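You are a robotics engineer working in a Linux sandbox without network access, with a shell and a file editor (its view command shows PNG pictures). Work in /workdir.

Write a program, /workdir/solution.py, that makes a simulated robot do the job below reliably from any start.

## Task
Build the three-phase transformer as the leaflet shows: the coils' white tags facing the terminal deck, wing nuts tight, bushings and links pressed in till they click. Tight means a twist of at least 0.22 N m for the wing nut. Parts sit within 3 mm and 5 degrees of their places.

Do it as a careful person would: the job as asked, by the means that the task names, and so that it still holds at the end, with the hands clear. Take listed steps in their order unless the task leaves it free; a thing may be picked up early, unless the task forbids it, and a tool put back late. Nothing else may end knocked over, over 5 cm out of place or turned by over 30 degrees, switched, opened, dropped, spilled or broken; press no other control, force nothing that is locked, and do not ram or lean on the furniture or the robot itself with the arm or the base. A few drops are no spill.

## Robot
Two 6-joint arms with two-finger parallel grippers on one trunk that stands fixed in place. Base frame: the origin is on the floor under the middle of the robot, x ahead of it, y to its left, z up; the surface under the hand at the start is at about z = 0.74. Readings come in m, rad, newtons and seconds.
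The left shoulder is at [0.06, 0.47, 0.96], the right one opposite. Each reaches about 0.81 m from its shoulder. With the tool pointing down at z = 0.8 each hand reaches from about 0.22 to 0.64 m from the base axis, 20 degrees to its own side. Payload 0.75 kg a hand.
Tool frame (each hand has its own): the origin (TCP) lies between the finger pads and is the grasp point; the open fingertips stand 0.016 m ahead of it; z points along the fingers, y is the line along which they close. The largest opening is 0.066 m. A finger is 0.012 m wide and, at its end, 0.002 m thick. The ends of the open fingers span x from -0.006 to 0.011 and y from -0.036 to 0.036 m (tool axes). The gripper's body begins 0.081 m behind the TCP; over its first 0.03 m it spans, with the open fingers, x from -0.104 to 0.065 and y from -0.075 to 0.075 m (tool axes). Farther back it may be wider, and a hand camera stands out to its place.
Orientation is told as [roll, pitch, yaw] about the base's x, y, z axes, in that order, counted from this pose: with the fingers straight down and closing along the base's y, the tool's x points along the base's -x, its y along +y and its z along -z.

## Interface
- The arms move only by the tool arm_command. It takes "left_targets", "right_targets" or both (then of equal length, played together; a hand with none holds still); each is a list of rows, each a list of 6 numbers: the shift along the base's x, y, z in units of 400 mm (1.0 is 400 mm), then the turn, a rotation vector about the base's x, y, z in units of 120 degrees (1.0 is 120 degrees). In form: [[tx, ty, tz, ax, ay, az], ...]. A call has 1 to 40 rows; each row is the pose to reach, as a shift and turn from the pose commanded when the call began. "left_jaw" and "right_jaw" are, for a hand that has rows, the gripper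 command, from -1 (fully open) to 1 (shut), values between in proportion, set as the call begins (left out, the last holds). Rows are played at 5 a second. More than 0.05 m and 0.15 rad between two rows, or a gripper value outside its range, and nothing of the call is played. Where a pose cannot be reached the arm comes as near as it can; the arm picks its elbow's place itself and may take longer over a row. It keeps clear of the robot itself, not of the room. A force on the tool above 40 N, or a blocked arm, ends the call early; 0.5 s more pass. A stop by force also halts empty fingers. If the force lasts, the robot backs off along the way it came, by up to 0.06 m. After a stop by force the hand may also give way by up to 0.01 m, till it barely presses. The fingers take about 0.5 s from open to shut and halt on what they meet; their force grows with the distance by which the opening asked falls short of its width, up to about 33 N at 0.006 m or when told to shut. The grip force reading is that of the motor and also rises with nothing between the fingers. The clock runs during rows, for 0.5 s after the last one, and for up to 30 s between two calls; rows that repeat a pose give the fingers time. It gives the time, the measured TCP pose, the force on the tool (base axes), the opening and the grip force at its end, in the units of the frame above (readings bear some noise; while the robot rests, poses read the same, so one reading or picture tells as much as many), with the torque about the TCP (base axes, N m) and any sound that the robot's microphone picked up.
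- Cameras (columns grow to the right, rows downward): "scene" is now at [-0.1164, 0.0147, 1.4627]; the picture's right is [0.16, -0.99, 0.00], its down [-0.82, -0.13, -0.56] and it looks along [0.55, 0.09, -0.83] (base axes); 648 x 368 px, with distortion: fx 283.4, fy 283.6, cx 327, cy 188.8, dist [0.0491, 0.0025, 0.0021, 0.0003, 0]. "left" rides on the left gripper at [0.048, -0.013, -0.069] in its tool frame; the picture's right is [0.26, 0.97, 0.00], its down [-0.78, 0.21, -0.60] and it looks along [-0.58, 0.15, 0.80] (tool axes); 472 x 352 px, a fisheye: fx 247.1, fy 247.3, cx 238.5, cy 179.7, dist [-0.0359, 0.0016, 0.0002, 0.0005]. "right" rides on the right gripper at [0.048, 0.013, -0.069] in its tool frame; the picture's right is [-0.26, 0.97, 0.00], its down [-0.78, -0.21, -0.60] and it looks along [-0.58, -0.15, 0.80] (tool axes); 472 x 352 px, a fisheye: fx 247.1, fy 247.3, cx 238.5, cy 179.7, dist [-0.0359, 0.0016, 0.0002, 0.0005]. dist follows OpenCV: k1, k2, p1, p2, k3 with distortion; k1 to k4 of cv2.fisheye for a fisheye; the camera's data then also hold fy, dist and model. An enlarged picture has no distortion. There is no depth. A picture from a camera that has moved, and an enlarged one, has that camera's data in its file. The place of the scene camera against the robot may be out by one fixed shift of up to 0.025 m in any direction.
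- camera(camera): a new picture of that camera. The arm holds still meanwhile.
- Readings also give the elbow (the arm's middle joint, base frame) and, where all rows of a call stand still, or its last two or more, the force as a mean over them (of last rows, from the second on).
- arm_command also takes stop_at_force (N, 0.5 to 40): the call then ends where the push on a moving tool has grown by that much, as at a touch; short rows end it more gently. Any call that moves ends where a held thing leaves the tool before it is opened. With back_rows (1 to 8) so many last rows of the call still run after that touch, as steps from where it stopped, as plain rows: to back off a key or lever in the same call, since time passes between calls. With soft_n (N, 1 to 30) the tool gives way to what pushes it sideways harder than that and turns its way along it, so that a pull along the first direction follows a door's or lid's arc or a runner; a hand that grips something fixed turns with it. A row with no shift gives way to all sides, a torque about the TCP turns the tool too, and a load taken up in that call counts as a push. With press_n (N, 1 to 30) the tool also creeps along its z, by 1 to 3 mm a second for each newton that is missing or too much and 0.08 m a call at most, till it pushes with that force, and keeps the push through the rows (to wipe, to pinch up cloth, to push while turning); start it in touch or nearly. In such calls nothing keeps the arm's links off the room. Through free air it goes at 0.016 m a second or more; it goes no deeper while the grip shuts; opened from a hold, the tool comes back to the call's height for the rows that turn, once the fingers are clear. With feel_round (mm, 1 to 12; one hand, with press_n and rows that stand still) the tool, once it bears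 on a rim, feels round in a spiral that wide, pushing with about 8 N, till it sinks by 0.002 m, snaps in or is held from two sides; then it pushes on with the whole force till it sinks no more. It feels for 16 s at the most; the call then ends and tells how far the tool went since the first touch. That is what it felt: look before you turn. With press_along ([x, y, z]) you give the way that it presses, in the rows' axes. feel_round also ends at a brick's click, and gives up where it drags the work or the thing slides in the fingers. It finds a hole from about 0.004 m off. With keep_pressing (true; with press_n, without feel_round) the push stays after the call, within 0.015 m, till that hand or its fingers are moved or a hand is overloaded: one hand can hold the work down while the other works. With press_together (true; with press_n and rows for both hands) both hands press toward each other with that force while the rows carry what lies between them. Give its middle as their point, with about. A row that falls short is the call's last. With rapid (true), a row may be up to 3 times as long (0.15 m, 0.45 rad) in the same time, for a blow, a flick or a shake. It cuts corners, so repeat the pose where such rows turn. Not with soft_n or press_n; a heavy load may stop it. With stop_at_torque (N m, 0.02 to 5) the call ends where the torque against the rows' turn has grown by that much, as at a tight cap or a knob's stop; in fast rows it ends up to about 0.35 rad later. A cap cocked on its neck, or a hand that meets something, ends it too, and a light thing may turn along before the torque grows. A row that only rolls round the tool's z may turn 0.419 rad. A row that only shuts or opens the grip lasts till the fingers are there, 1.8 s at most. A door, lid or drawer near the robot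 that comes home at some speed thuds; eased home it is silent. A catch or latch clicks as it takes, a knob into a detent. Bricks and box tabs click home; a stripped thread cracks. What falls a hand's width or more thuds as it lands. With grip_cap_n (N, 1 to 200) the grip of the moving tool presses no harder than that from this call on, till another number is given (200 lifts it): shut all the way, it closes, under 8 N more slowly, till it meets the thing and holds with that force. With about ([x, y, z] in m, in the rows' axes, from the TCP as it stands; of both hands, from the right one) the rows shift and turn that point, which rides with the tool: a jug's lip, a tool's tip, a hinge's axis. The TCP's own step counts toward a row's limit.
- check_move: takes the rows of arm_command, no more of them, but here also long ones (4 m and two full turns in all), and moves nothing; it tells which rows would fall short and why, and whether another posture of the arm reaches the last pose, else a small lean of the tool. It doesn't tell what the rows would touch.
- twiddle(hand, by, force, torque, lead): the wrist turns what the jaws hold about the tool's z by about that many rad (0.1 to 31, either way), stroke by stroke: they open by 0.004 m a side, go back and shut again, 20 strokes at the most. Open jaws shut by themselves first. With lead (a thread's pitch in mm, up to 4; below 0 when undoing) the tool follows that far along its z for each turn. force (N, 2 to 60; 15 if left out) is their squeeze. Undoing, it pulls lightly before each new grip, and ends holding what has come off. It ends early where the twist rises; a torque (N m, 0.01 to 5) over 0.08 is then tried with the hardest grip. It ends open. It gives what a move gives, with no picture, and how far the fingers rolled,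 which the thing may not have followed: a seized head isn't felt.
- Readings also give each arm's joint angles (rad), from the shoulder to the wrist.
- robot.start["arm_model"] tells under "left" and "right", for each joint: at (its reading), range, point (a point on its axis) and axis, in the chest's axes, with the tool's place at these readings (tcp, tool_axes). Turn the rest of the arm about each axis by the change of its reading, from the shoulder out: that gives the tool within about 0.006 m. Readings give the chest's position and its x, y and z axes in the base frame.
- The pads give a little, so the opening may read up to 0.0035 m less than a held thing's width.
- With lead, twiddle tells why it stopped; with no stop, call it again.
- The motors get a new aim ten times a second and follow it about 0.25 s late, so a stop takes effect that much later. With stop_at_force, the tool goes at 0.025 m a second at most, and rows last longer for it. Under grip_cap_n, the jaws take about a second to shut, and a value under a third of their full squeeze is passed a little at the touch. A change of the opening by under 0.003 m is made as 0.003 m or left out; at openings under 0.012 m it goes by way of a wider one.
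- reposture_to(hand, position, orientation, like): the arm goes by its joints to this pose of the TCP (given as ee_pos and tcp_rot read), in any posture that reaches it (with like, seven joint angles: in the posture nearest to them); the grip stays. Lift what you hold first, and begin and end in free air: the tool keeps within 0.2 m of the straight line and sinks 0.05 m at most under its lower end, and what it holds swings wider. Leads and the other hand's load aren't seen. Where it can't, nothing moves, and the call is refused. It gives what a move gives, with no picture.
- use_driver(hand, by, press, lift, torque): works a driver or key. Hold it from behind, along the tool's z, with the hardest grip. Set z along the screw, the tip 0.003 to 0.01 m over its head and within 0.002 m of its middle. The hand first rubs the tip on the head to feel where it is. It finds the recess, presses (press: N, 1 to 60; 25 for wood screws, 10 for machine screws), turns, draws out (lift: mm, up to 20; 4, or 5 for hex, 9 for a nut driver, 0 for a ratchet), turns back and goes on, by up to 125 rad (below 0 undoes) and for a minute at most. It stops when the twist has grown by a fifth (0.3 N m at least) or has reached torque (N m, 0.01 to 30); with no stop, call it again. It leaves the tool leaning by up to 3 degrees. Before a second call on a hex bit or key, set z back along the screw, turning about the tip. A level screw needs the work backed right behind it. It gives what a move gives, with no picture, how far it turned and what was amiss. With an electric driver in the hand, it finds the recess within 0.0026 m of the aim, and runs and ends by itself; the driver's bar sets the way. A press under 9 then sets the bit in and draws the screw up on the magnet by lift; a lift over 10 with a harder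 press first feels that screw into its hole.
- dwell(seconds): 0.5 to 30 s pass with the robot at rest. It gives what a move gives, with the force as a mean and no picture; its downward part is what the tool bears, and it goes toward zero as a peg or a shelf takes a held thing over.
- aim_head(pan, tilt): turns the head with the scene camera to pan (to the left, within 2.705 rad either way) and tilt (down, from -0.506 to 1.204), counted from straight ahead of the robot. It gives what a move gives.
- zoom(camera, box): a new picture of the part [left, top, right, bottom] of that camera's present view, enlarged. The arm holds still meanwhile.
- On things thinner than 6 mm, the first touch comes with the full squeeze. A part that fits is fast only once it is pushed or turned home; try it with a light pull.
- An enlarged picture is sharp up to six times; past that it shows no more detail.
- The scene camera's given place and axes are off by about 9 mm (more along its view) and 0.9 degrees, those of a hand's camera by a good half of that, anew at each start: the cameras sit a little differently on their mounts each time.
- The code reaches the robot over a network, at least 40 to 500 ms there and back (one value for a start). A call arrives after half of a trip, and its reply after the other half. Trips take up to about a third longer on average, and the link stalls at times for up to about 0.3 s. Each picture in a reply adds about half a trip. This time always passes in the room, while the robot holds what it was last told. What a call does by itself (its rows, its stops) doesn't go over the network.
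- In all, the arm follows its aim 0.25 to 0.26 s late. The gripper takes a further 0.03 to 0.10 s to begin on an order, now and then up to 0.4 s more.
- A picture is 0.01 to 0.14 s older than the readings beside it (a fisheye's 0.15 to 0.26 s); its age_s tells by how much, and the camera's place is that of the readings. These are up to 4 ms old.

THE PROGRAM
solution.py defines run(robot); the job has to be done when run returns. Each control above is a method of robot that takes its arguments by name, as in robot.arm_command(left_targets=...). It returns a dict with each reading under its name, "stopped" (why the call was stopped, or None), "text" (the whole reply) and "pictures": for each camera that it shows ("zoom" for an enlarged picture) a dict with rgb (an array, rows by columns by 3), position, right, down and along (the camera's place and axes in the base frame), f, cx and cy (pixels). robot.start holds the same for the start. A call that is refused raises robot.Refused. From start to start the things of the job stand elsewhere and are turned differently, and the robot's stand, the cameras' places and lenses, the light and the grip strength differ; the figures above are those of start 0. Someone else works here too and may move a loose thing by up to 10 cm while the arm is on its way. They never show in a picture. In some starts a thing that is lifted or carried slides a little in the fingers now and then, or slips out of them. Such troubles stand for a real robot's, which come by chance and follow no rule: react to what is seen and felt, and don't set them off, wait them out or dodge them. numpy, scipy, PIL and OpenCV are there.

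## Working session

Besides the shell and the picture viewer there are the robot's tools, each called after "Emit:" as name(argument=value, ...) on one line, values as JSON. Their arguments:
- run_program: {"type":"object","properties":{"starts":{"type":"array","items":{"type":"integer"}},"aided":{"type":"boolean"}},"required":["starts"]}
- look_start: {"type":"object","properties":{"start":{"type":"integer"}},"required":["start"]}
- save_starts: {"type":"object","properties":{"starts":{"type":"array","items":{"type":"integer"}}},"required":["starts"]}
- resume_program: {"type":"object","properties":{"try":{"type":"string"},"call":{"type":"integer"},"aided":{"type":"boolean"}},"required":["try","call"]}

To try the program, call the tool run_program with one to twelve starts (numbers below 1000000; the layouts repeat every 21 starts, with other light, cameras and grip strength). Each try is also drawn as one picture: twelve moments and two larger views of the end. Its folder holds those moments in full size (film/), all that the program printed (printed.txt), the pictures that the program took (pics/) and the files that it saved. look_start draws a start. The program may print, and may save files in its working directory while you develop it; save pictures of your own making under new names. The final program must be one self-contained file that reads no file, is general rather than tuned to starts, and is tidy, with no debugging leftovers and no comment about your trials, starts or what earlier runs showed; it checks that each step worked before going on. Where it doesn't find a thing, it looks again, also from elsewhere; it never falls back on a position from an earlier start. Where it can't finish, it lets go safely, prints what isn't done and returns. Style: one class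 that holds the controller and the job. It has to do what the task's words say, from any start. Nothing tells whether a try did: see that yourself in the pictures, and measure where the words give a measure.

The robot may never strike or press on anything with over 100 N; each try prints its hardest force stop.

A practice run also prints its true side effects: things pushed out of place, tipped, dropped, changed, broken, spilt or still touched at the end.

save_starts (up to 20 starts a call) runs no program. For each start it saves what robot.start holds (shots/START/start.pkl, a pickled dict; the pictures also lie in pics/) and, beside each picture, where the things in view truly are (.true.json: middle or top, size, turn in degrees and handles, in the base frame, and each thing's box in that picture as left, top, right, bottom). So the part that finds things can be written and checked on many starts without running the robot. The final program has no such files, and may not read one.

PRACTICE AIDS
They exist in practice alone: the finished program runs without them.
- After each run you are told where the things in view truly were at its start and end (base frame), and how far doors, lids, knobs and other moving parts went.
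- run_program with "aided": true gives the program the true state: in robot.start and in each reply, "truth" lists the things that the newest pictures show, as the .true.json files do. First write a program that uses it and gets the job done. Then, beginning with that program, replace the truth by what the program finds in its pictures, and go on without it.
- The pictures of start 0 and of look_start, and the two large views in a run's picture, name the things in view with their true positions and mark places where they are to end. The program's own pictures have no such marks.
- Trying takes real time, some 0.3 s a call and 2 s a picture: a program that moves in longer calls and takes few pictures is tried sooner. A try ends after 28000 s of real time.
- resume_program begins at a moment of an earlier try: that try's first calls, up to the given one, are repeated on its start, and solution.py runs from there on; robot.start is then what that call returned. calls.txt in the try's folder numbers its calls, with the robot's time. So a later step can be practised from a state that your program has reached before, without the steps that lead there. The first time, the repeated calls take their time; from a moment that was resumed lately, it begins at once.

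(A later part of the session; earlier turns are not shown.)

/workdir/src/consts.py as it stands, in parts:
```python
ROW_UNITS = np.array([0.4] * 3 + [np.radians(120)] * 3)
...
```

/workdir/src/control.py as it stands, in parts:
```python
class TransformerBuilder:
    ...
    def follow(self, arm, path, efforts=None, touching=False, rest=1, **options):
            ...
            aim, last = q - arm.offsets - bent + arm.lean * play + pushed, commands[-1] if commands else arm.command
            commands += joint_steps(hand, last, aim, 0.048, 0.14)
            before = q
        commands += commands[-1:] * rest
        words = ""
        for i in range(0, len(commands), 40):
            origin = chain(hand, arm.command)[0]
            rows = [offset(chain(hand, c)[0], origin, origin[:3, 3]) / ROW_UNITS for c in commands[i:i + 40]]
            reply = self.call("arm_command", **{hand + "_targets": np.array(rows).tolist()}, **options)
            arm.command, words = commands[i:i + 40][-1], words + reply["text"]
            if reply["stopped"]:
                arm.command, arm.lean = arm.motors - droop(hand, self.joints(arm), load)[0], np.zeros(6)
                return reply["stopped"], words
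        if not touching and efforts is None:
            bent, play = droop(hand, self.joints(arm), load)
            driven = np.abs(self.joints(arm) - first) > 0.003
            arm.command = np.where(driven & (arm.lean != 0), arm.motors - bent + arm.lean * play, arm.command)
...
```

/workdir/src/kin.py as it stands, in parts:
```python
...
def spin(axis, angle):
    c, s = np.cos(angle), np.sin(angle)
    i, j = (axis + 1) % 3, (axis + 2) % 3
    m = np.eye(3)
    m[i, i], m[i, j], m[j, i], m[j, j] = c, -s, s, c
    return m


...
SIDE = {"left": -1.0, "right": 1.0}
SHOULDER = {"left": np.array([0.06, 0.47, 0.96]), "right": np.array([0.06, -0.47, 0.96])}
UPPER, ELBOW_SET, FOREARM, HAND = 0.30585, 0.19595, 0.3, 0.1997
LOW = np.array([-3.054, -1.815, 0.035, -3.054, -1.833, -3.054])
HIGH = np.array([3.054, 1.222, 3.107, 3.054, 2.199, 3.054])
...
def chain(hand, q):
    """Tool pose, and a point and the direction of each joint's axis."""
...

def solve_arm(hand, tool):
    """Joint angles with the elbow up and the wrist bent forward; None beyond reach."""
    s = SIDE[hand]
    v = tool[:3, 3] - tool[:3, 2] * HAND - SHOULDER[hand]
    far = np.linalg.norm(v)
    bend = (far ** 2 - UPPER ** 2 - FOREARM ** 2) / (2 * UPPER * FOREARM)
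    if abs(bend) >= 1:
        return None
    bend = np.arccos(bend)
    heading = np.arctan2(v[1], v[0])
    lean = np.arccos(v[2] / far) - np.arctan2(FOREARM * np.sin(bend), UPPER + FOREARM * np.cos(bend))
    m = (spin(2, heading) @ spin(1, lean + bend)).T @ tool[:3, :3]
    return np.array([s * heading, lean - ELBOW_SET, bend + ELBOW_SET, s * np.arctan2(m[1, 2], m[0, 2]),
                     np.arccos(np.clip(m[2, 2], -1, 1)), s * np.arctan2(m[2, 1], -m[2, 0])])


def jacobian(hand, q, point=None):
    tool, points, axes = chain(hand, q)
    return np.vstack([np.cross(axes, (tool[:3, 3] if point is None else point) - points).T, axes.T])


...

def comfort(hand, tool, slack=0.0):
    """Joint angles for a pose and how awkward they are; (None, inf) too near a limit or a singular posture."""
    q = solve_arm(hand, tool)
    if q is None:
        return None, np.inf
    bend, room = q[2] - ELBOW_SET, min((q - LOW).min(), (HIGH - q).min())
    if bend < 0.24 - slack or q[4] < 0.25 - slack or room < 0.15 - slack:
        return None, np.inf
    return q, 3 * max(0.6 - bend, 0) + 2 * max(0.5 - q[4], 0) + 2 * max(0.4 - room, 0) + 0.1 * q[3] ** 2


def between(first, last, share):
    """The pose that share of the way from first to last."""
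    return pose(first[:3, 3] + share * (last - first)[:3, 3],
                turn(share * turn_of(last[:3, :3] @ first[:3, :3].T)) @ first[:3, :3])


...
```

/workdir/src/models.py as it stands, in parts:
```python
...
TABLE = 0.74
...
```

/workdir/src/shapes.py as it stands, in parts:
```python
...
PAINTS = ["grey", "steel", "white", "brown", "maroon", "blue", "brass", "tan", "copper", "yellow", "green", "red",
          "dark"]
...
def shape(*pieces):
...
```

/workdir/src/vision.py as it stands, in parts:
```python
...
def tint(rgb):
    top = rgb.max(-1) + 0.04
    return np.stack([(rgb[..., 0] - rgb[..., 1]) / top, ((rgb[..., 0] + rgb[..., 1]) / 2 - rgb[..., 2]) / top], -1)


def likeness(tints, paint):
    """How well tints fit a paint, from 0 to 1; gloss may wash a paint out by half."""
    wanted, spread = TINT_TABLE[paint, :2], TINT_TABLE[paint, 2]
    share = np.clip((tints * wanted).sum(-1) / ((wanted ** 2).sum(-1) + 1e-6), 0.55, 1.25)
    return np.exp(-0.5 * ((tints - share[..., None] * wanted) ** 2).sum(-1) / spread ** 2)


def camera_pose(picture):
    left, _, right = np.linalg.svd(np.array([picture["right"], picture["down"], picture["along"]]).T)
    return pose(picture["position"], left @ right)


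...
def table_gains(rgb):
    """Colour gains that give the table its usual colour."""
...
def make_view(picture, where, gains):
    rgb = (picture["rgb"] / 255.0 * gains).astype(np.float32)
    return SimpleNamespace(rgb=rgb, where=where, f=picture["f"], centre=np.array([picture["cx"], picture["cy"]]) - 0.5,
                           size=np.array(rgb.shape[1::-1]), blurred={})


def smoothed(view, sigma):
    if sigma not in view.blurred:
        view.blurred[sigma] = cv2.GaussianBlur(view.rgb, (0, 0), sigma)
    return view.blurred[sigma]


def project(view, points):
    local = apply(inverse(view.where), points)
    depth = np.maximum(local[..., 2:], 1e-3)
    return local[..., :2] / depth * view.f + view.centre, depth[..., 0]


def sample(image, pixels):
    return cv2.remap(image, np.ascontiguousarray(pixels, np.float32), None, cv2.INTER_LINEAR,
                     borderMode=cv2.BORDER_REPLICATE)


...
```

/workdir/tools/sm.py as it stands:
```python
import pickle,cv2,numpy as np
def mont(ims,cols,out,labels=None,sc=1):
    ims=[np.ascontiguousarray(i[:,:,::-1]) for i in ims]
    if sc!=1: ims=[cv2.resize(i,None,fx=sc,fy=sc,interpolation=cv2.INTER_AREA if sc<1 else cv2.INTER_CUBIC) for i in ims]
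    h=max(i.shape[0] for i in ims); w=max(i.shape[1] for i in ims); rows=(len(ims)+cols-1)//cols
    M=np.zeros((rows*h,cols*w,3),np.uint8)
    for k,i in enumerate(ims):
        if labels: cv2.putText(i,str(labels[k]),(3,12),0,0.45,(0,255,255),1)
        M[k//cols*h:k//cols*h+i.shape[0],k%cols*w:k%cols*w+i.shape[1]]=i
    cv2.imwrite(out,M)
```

View /workdir/v/t0.png

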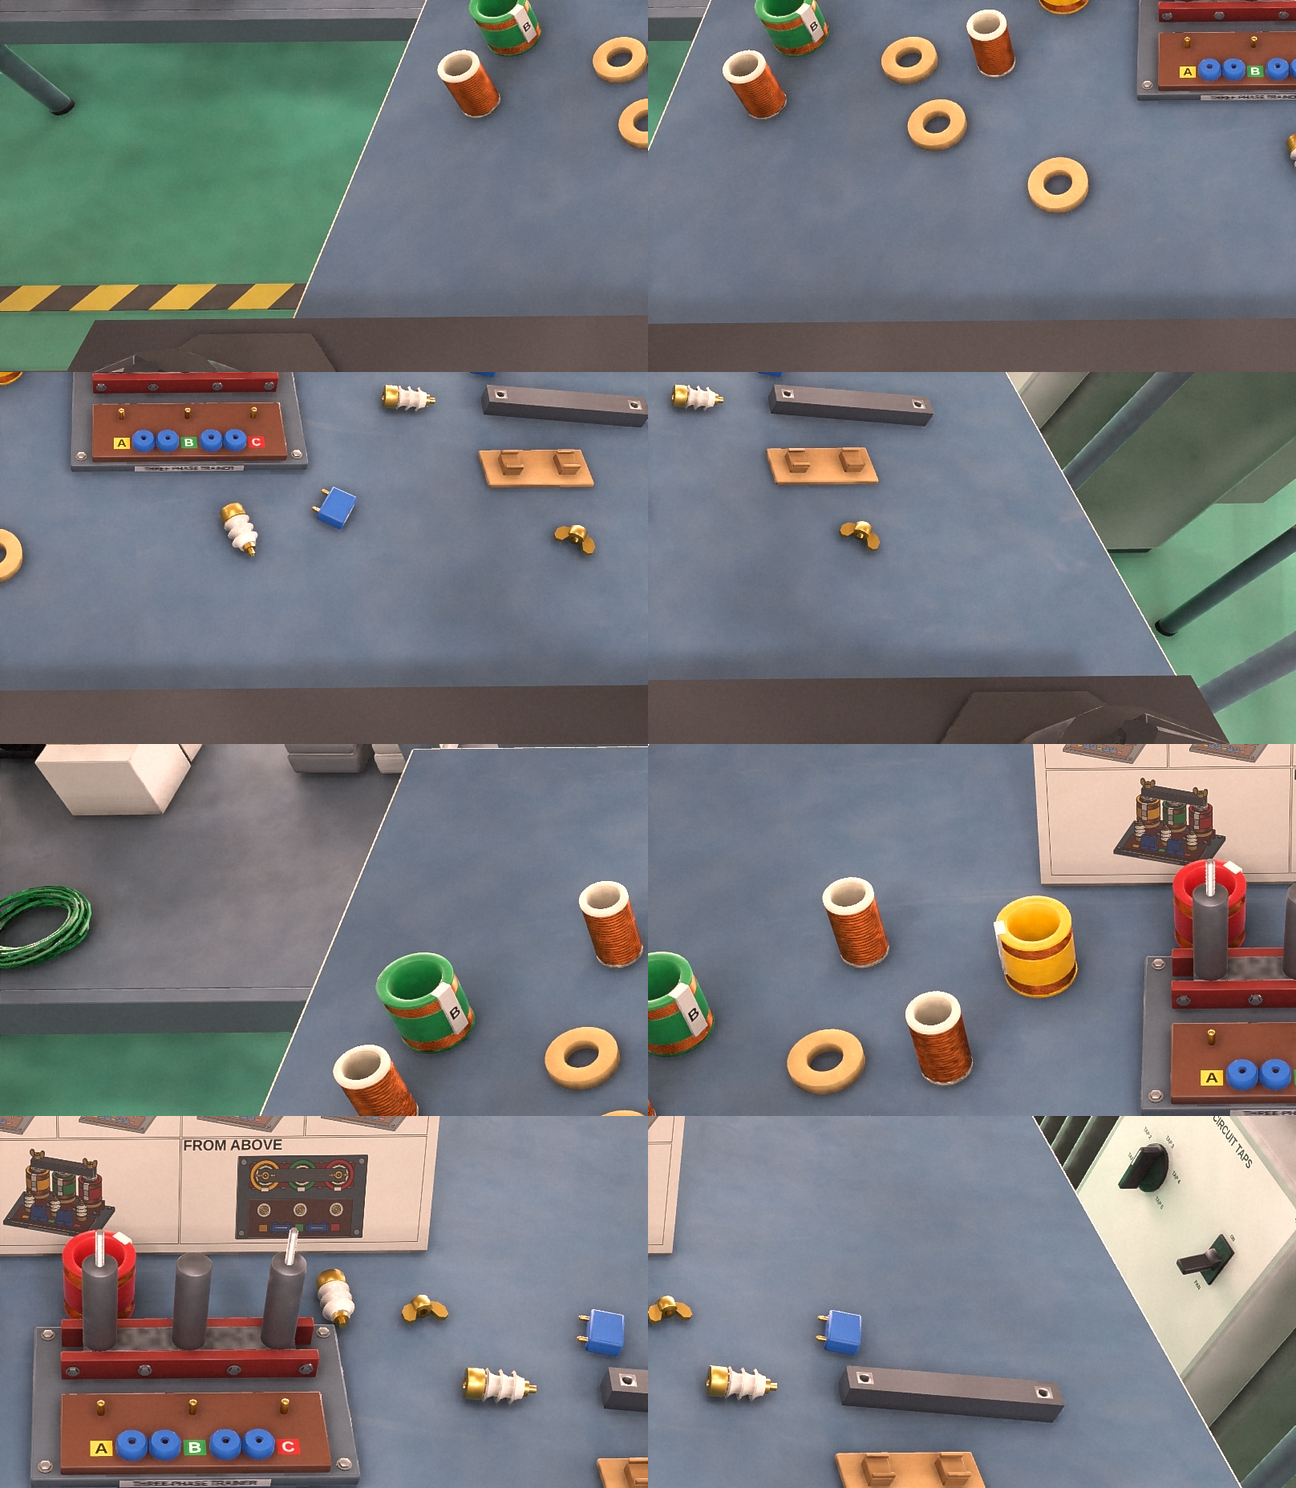

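```bash
cd /workdir/tools && cat > fr6.py <<'E'
from lib import *
run=sys.argv[1]; hand=sys.argv[2]; lo,hi=int(sys.argv[3]),int(sys.argv[4])
L=pickle.load(open(f'../runs/{run}/log.pkl','rb')); k=['left','right'].index(hand)
np.set_printoptions(precision=1,linewidth=200,formatter={'float':lambda x:f'{x:6.1f}'})
prev=None
for e in L:
    q=e['motors'][k]
    if e['name']=='arm_command' and hand+'_targets' in e['args'] and lo<=e['n']<=hi:
        row=np.array(e['args'][hand+'_targets'][-1])*ROW_UNITS
        J=jacobian(hand,prev); dq=np.linalg.solve(J,row)
        print(e['n'],len(e['args'][hand+'_targets']),f"t{e['reply']['time']:.1f} b{q[2]-ELBOW_SET:.2f} w{q[4]:.2f}",'cmd',dq*1000 if np.abs(row[:3]).max()<0.03 else 'big','got',(q-prev)*1000 if np.abs(row[:3]).max()<0.03 else '')
    prev=q
E
python fr6.py 009_start6 left 38 90 | cut -c1-170; sed -n 8,20p ../runs/009_start6/printed.txt | cut -c1-170
```

```text
38 40 t89.9 b0.47 w1.12 cmd big got 
39 1 t90.7 b0.47 w1.11 cmd [   0.0   -0.0    0.0   -0.0   -0.0    0.0] got [  -0.3    0.1   -0.5   -1.1   -5.1    4.3]
40 3 t92.0 b0.53 w1.07 cmd [  -9.2   11.0   61.4  -20.1  -42.0   43.2] got [ -11.2   10.6   54.8  -25.1  -45.1   49.2]
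41 2 t93.0 b0.51 w1.07 cmd [   6.1   -1.1  -12.4   -0.2   -0.4    0.5] got [   2.2    8.8  -20.5    2.2    2.2   -6.8]
42 2 t94.0 b0.52 w1.07 cmd [  -0.2  -45.6   34.0    0.8   -0.3    3.0] got [   2.6   -8.7   16.6   -1.7    3.4    3.9]
43 2 t95.1 b0.52 w1.07 cmd [   0.7   40.7  -23.4   -0.4    2.3   -2.7] got [   2.0    2.3   -5.1   -1.3    3.6    2.4]
44 2 t96.1 b0.52 w1.08 cmd [  -4.4  -45.0   26.5   -2.9   -2.7    5.8] got [  -3.1   -8.2    4.0    4.3    2.2  -10.3]
45 2 t97.1 b0.50 w1.08 cmd [  -2.0   41.3  -19.8    1.5    4.5   -3.0] got [   0.1   12.1  -18.4   -1.5    6.0    3.3]
46 2 t98.2 b0.52 w1.08 cmd [   1.0  -42.6   29.3   -2.9   -2.2    3.0] got [   0.2   -5.3   12.8    1.9    1.2   -3.2]
47 2 t99.2 b0.52 w1.08 cmd [   5.7   44.0  -28.4    3.2    3.4   -2.8] got [  -0.1   -0.3   -0.1   -2.3   -4.0    2.3]
48 2 t100.2 b0.52 w1.07 cmd [  -0.1   -2.1    4.9   -2.2    0.1    2.3] got [  -0.2    0.4    4.4    0.7   -6.8   -0.3]
49 2 t101.3 b0.52 w1.07 cmd [  -0.9   -4.5   -0.6    0.6   -0.2   -0.0] got [  -0.4   -0.7    2.5   -0.3    0.2    1.8]
50 15 t104.9 b1.22 w0.77 cmd big got 
51 3 t106.2 b1.24 w0.72 cmd big got 
52 2 t107.2 b1.25 w0.72 cmd [  -0.4  -32.3    6.0    0.4   -0.7   -0.4] got [   0.1   -3.6    8.3    2.7   -5.1   -2.9]
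53 2 t108.2 b1.24 w0.72 cmd [  -0.1   -2.2  -10.9    2.6   -0.1   -2.9] got [   0.4   -0.7   -8.7    1.4    5.0    0.4]
54 2 t109.3 b1.24 w0.72 cmd [  -0.7   31.0   13.2    1.1    0.7    0.7] got [  -0.0    0.4    4.2   -0.4   -0.7    5.3]
55 2 t110.3 b1.24 w0.73 cmd [   2.2  -31.4    4.5   -0.1   -1.4   -0.4] got [  -0.0    1.0    0.2   -2.2    2.8    3.2]
56 2 t111.3 b1.24 w0.73 cmd [   0.3    0.7   -1.9   -2.3    2.8    0.2] got [  -0.2   -0.3    0.1    0.4   -0.2   -8.0]
57 2 t112.4 b1.25 w0.73 cmd [  -0.1   -0.1    0.2    0.4   -0.2   -0.0] got [   0.0   -2.0    3.5    1.6    0.3   -3.5]
58 2 t113.4 b1.24 w0.73 cmd [  -2.4   -2.1  -18.9    1.8    0.2   -0.2] got [  -0.2   -3.5   -7.2    0.1   -0.0    5.3]
59 2 t114.4 b1.24 w0.72 cmd [  -0.0   32.0   -4.6   -0.2    0.6    0.3] got [   0.4    1.8   -2.2    0.5   -3.1   -1.9]
60 2 t115.5 b1.24 w0.72 cmd [   0.1   -0.5   13.0    0.4   -0.0   -1.9] got [   0.2    1.6    5.3    0.1   -2.1    0.4]
61 10 t118.1 b1.21 w0.33 cmd big got 
62 3 t119.4 b1.24 w0.29 cmd [   3.0   25.9   41.5 -153.6  -39.2  157.0] got [   1.0   27.1   29.0 -173.4  -41.7  178.0]
63 2 t120.4 b1.25 w0.29 cmd [  -1.7  -31.6    3.6   -2.6   -0.6    2.8] got [   1.7   -2.2    3.5  -25.4    1.3   29.2]
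64 2 t121.4 b1.25 w0.29 cmd [   1.4   30.7  -14.3    2.4    2.0   -2.5] got [   0.5    0.2   -0.1  -12.7   -5.5    7.1]
65 2 t122.5 b1.25 w0.29 cmd [  -2.9   -0.3   14.0    0.3    0.0   -0.3] got [  -0.2    0.3    6.5   23.0    1.1  -23.9]
66 2 t123.6 b1.25 w0.29 cmd [   4.4  -35.2  -10.1   -4.1    0.1    4.3] got [   1.2   -5.9   -3.5   -6.1    0.7    9.3]
67 2 t124.7 b1.25 w0.29 cmd [   0.4   35.2    8.8    3.4    1.5   -3.6] got [   0.9    4.9   -1.1  -11.6    6.4    8.9]
68 2 t125.7 b1.25 w0.30 cmd [   2.1  -31.5    1.3   -2.7   -0.6    2.9] got [   1.5    0.6   -0.2   22.1    1.0  -23.9]
69 2 t126.7 b1.25 w0.29 cmd [   2.0   -3.0    3.4   -0.3    0.8    0.4] got [   1.8   -5.2    3.0   -7.0   -0.4    7.3]
70 2 t127.7 b1.26 w0.29 cmd [   0.2   31.6   -0.6    2.6    0.3   -2.8] got [   1.8    0.0   13.1  -48.5   -2.0   54.0]
71 2 t128.8 b1.25 w0.29 cmd [   1.4   -0.7  -17.3   -0.4   -1.7    0.4] got [  -0.0    0.2  -11.4   33.6    1.6  -37.1]
72 6 t130.6 b0.59 w0.83 cmd big got 
73 3 t131.9 b0.68 w0.76 cmd [  -0.1  -39.5   98.1  -28.9  -73.5   44.3] got [  -0.2   -7.7   88.1  -19.1  -68.8   36.3]
74 2 t132.9 b0.68 w0.76 cmd [  -3.6   38.6  -22.4    0.9    2.2   -1.3] got [   0.1    0.1    1.1   -8.7   -5.9    9.2]
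75 2 t133.9 b0.68 w0.76 cmd [   1.1   -1.6    5.3    0.0    0.1   -0.1] got [  -0.0    0.1    0.0   -0.0   -0.1    0.0]
76 2 t135.0 b0.68 w0.76 cmd [  -0.0   -0.0    0.1   -0.0   -0.1    0.0] got [   0.1    0.8   -0.4   -0.0   -0.0    0.1]
77 2 t136.0 b0.68 w0.76 cmd [  -2.2    3.9   -4.8   -0.0   -0.1    0.1] got [  -1.3    0.9   -1.0    1.8    0.9   -2.5]
78 2 t137.0 b0.68 w0.76 cmd [  -0.2    0.3   -0.9    1.8    0.9   -2.5] got [  -0.1    0.2   -0.1   -0.0   -0.1   -0.0]
79 2 t138.1 b0.68 w0.76 cmd [  -0.0   -0.0    0.1   -0.0   -0.1   -0.0] got [  -0.0    0.1    0.0   -0.0   -0.1    0.0]
80 2 t139.1 b0.68 w0.76 cmd [  -6.9  -46.0   13.3   -1.9   -4.1    2.4] got [  -6.0  -12.5    4.5   -4.9   -3.1    4.7]
81 2 t140.1 b0.66 w0.78 cmd [  -3.8   48.9  -23.5   24.0   21.6  -37.4] got [  -0.5   15.6  -16.9   15.6   23.0  -29.1]
82 2 t141.2 b0.66 w0.78 cmd [   1.2  -39.1    2.3   -1.7   -3.9    2.2] got [  -2.4    0.2   -4.0    7.6   -0.6   -6.4]
83 11 t144.0 b0.49 w1.23 cmd big got 
84 3 t145.2 b0.54 w1.19 cmd [   4.4  -36.5   76.3    6.8  -57.9  -20.7] got [   0.7   -5.9   48.5    4.3  -37.2  -17.0]
85 2 t146.3 b0.54 w1.18 cmd [   0.3   47.9  -20.7   -0.5    2.9    1.2] got [   2.0   15.0    1.0    0.7   -6.6   -2.3]
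86 2 t147.3 b0.56 w1.17 cmd [   0.1  -43.9   25.8    1.1   -3.3   -3.6] got [   0.7  -10.4   20.4    0.2  -10.5   -0.0]
87 2 t148.3 b0.55 w1.18 cmd [   0.4   -4.6  -12.8    0.4   -1.6   -0.7] got [   2.1   -0.2   -9.0   -0.5    2.8   -1.6]
88 2 t149.4 b0.57 w1.17 cmd [  -0.7   -7.2   25.1   -0.7    3.3   -1.4] got [   0.4  -14.5   22.9    0.1   -6.7    0.7]
89 2 t150.4 b0.58 w1.17 cmd [   0.2   36.7   -6.4   -0.2    2.6    1.7] got [  -0.0   -0.9    8.2    1.5    4.3   -5.5]
90 2 t151.4 b0.56 w1.18 cmd [  -0.6    1.1  -22.5    1.6   -0.6   -0.3] got [  -0.3    7.3  -25.1    3.3    6.3   -0.0]
[43 95s] l bend 0.52  -1.7 -2.3  1.1 r  4 |  -2.0  0.9 -0.7 r  7 |   0.4 -0.5 -0.1 r  3 |   1.0  0.3 -0.5 r  4
[46 98s] l bend 0.52   1.7  2.9  1.4 r  4 |   0.9  0.9 -1.9 r  5 |  -0.3  1.8 -0.9 r  9 |   1.0  0.2  0.9 r 12
[49 101s] l bend 0.52  -0.4 -2.3 -0.3 r 12 |  -0.8 -1.7 -1.1 r  8 |  -0.7 -1.0  0.7 r  6 |  -0.7 -1.5  1.1 r  7
[54 109s] l bend 1.25  -1.4 -0.0  0.5 r  1 |  -0.3 -0.7  1.0 r  2 |  -1.1  0.7 -2.3 r  7 |  -0.4 -0.0 -0.5 r  6
[57 112s] l bend 1.25  -1.4 -0.6  0.4 r  6 |  -1.1 -1.1  1.4 r  7 |  -1.2 -1.2  1.2 r  2 |  -0.3 -1.6  1.4 r  5
[60 116s] l bend 1.25   1.8 -1.8  4.1 r  5 |   0.1 -0.6 -0.7 r  8 |  -0.6  0.2 -0.9 r 11 |   0.3 -0.5  1.9 r  7
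[65 122s] l bend 1.25  -0.3  0.0  0.0 r  5 |   0.1 -0.1 -0.7 r  8 |   0.2  1.0 -1.5 r 11 |   1.8 -0.2  2.4 r  7
[68 126s] l bend 1.25  -0.0 -1.1  2.8 r  7 |  -0.4 -0.1 -2.7 r 11 |  -0.9 -0.7  0.1 r  5 |   0.4 -0.0  1.3 r  6
[71 129s] l bend 1.25  -1.6 -0.4  1.0 r  6 |  -0.6  0.0 -1.4 r  7 |   1.0 -1.2  2.3 r  2 |   0.0  0.6 -1.1 r  7
[76 135s] l bend 0.68   1.3  0.1  0.3 r  6 |   0.3  0.2 -0.3 r  6 |   0.3  0.2 -0.2 r  6 |   0.3  0.3  0.1 r  6
[79 138s] l bend 0.68   1.9  0.8 -0.5 r  6 |   1.4  0.2 -0.1 r  5 |   1.3  0.2 -0.0 r  5 |   1.3  0.2  0.1 r  5
[82 141s] l bend 0.66   4.2  4.1  3.7 r  5 |   1.2  0.7 -3.7 r 18 |   1.9  0.3  3.4 r 12 |   1.0  0.2  2.1 r  9
[87 148s] l bend 0.55  -0.6 -1.1 -6.3 r  3 |  -0.4  0.2  3.2 r  7 |   1.0 -0.5  3.4 r  7 |   0.9  1.2  0.1 r  4
```

```bash
cd /workdir/tools && cat > fr7.py <<'E'
from lib import *
np.set_printoptions(precision=1,linewidth=200,formatter={'float':lambda x:f'{x:6.1f}'})
rows=[]
for run in ('009_start0','009_start6'):
  L=pickle.load(open(f'../runs/{run}/log.pkl','rb'))
  for k,hand in enumerate(['left','right']):
    prev=None; seq=[]
    for e in L:
        q=e['motors'][k]
        if e['name']=='arm_command' and hand+'_targets' in e['args'] and e['n']>38:
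            row=np.array(e['args'][hand+'_targets'][-1])*ROW_UNITS
            if np.abs(row[:3]).max()<0.03 and np.abs(row[3:]).max()<0.1:
                J=jacobian(hand,prev); dq=np.linalg.solve(J,row); d=q-prev-dq
                d[1:3]=0   # friction joints left out
                r=J@d; ax=chain(hand,prev)[2][1]; f=np.cross(ax,Z)
                seq.append([np.linalg.norm(row[:3])*1000,r[:3]@ax*1000,d[0]*1000,r[3:]@ax*1000,r[3:]@f*1000,r[5]*1000])
            else: seq.append([np.nan]*6)
        prev=q
    S=np.array(seq); rows.append(S)
    ok=~np.isnan(S[:-1,0])&~np.isnan(S[1:,0])
    print(run,hand,'std',np.nanstd(S[:,1:],0),'lag1',np.array([np.corrcoef(S[:-1][ok,j],S[1:][ok,j])[0,1] for j in range(1,6)])*10)
S=np.vstack(rows)
for lo,hi in ((0,.3),(.3,1),(1,2),(2,4),(4,10),(10,40)):
    m=(S[:,0]>=lo)&(S[:,0]<hi); print(lo,hi,m.sum(),np.sqrt((S[m,1:]**2).mean(0)))
E
python fr7.py | cut -c1-170
```

```text
009_start0 left std [   1.1    1.8    7.9    1.9    2.7] lag1 [  -1.3   -2.1   -5.6   -3.4   -0.7]
009_start0 right std [   1.1    1.8    4.5    2.2    3.4] lag1 [  -0.5   -1.1   -2.6   -3.0   -1.5]
009_start6 left std [   1.2    1.9    6.0    2.2    3.3] lag1 [  -1.0   -2.0   -3.8   -5.4   -3.0]
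009_start6 right std [   1.2    2.0    8.3    3.1    3.4] lag1 [  -0.7   -2.4   -4.3   -6.1   -1.6]
0 0.3 16 [   0.2    0.4    2.2    1.1    1.5]
0.3 1 10 [   0.4    0.6    2.4    1.4    2.1]
1 2 15 [   0.7    1.1    5.6    2.0    2.5]
2 4 22 [   1.3    2.0    5.4    2.5    3.1]
4 10 81 [   1.1    1.9    6.1    2.8    3.3]
10 40 112 [   1.3    2.1    8.3    2.4    3.5]
```

```bash
cd /workdir
python - <<'E'
import re
p='/workdir/src/kin.py'; t=open(p).read()
a=t.index('def solve_arm'); b=t.index('def jacobian')
t=t[:a]+'''def solve_arm(hand, tools):
    """Joint angles for one tool pose or many, with the elbow up and the wrist bent forward."""
    s = SIDE[hand]
    v = tools[..., :3, 3] - tools[..., :3, 2] * HAND - SHOULDER[hand]
    far = np.linalg.norm(v, axis=-1)
    bend = np.arccos(np.clip((far ** 2 - UPPER ** 2 - FOREARM ** 2) / (2 * UPPER * FOREARM), -1, 1))
    heading = np.arctan2(v[..., 1], v[..., 0])
    lean = np.arccos(v[..., 2] / far) - np.arctan2(FOREARM * np.sin(bend), UPPER + FOREARM * np.cos(bend))
    m = np.swapaxes(spin(2, heading) @ spin(1, lean + bend), -1, -2) @ tools[..., :3, :3]
    return np.stack([s * heading, lean - ELBOW_SET, bend + ELBOW_SET, s * np.arctan2(m[..., 1, 2], m[..., 0, 2]),
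                     np.arccos(np.clip(m[..., 2, 2], -1, 1)), s * np.arctan2(m[..., 2, 1], -m[..., 2, 0])], -1)


'''+t[b:]
a=t.index('def comfort'); b=t.index('def between')
t=t[:a]+'''def awkwardness(hand, tools, slack=0.0):
    """A cost for each tool pose; infinite out of reach and too near a joint's limit or a singular posture."""
    q = solve_arm(hand, tools)
    bend, wrist, room = q[..., 2] - ELBOW_SET, q[..., 4], np.minimum(q - LOW, HIGH - q).min(-1)
    cost = 3 * np.maximum(0.6 - bend, 0) + 2 * np.maximum(0.5 - wrist, 0) + 2 * np.maximum(0.4 - room, 0)
    return np.where(np.minimum(np.minimum(bend, wrist) - 0.1, room) < 0.15 - slack, np.inf, cost + 0.1 * q[..., 3] ** 2)


'''+t[b:]
t=t.replace('''    m = np.eye(3)
    m[i, i], m[i, j], m[j, i], m[j, j] = c, -s, s, c
    return m''','''    m = np.zeros(np.shape(angle) + (3, 3))
    m[..., axis, axis], m[..., i, i], m[..., i, j], m[..., j, i], m[..., j, j] = 1, c, -s, s, c
    return m''')
open(p,'w').write(t)
E
cat > src/finding.py <<'E'
# ---------------------------------------------------------------- finding things on the table

CELL = 0.002
MAP_X, MAP_Y = np.arange(0.18, 0.9, CELL), np.arange(-0.76, 0.76, CELL)


def table_map(views, height):
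    """The views' colours, seen from above at that height over the table, and which view shows each cell (or -1)."""
    cells = np.stack(np.meshgrid(MAP_X, MAP_Y, [TABLE + height], indexing="ij"), -1)[:, :, 0]
    colours, source, best = np.zeros(cells.shape, np.float32), np.full(cells.shape[:2], -1), np.zeros(cells.shape[:2])
    for i, view in enumerate(views):
        pixels, depth = project(view, cells)
        inside = np.minimum(pixels, view.size - 1 - pixels).min(-1) * depth / view.f * (depth > 0.03)
        better = inside > best
        colours[better], source[better] = sample(smoothed(view, 0.7), pixels)[better], i
        best = np.maximum(best, inside)
    return colours, source
E
cd tools && cat > sv.py <<'E'
from lib import *
def survey_views(k):
    sh=pickle.load(open(f'../runs/008_start{k}/shots.pkl','rb')); g=table_gains(np.vstack([p['pic']['rgb'] for p in sh[2:4]]))
    return [make_view(p['pic'],camera_pose(p['pic']),g) for p in sh[1:9]],sh[0]['pic']
def u8(x): return (np.clip(x,0,1)*255).astype(np.uint8)
if __name__=='__main__':
    ims=[u8(table_map(survey_views(k)[0],0)[0])[::-1,::-1] for k in range(10)]
    mont(ims,2,'../v/t0.png',labels=list(range(10)),sc=0.9)
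E
python sv.py
```

```text
(no output)
```

View /workdir/v/t0.png

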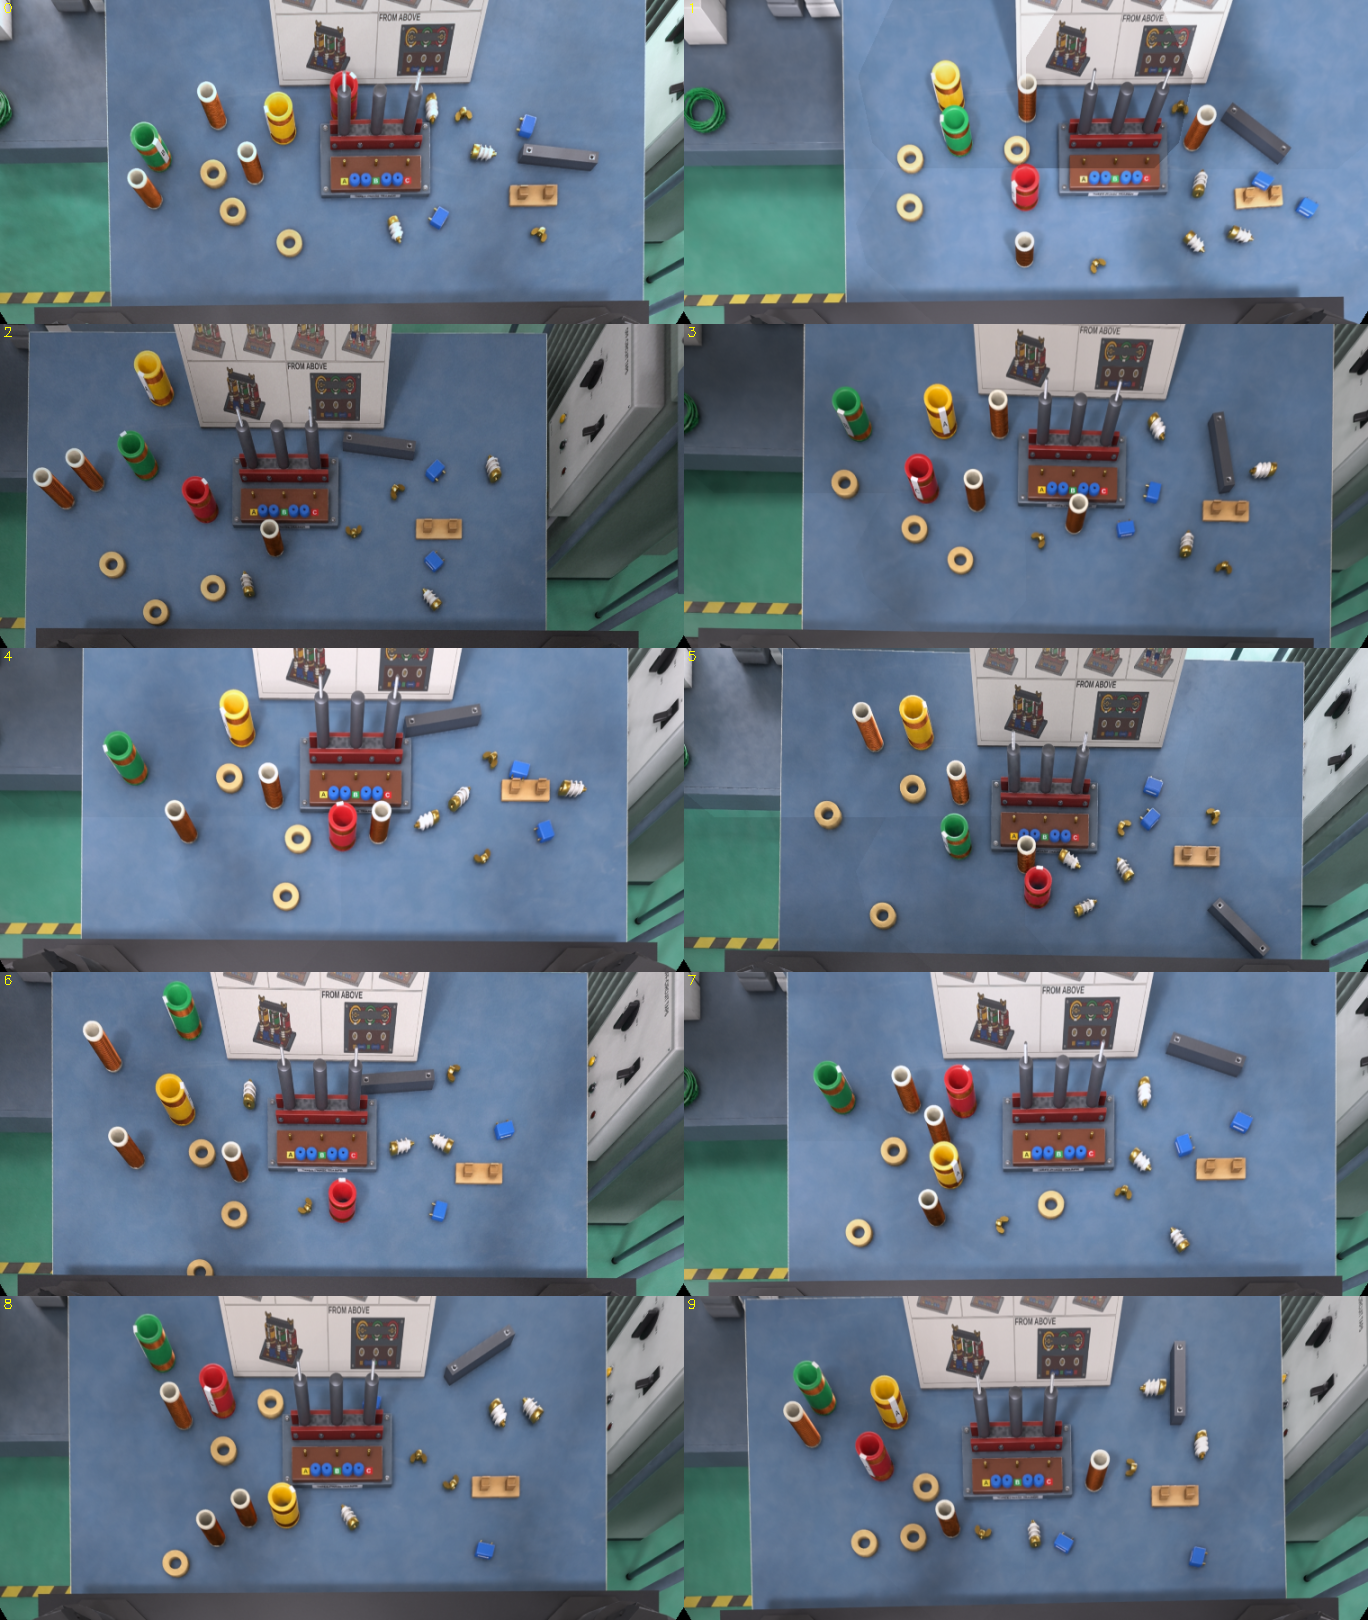

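```bash
cd /workdir/tools && python - <<'E' 2>&1 | cut -c1-200 | head -30
from sv import *
B=[(.578,-.068),(.582,-.191),(.564,.123),(.616,-.101),(.652,-.03),(.56,-.047),(.574,.039),(.576,-.067),(.593,.009),(.568,.022)]
ims=[]
for k in (0,2,3,5,6,9):
    vs,_=survey_views(k); p=np.array([B[k][0]-0.13,B[k][1]-0.35,0.745])
    v=max(vs,key=lambda v:np.minimum(project(v,p)[0],v.size-project(v,p)[0]).min()); u=project(v,p)[0].astype(int)
    u=np.clip(u,[90,50],v.size-[90,50]); ims.append(u8(v.rgb[u[1]-50:u[1]+50,u[0]-90:u[0]+90]))
mont(ims,3,'../v/t0.png',sc=2.4)
for k in range(10):
    c,src=table_map(survey_views(k)[0],0.002); t=tint(c)
    w=(likeness(t,PAINTS.index('white'))>0.3)&(c.mean(-1)>1.25*np.median(c[100:250,250:500].mean(-1)))
    w=cv2.morphologyEx(w.astype(np.uint8),cv2.MORPH_CLOSE,np.ones((5,5))); n,lab,st,_=cv2.connectedComponentsWithStats(w)
    j=1+np.argmax(st[1:,4]*(np.abs(MAP_Y[st[1:,1]+st[1:,3]//2]-B[k][1])<.2)); x0=st[j,1] if False else np.nonzero((lab==j).sum(1)>60)[0][0]; ys=np.nonzero((lab==j)[x0+4])[0]
    m=(likeness(t,PAINTS.index('tan'))>0.4).astype(np.uint8); n,lab,st,ce=cv2.connectedComponentsWithStats(m)
    j=[i for i in range(1,n) if 45<st[i,2]<62 and 15<st[i,3]<30]
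    print(k,'leaflet',np.round(np.array([MAP_X[x0]-B[k][0],MAP_Y[ys[0]]-B[k][1],MAP_Y[ys[-1]]-B[k][1]])*1000),'rest',[(np.round(1000*np.array([MAP_X[0]+ce[i][1]*CELL-B[k][0],MAP_Y[0]+ce[i][0]*CELL-B[k][1]])),st[i,2:4]*2) for i in j])
E
```

```text
0 leaflet [ 134. -218.  206.] rest [(array([-115., -357.]), array([108,  50], dtype=int32))]
1 leaflet [ 130. -209.  209.] rest [(array([-124., -325.]), array([106,  52], dtype=int32))]
Traceback (most recent call last):
  File "<stdin>", line 13, in <module>
IndexError: index 0 is out of bounds for axis 0 with size 0
```

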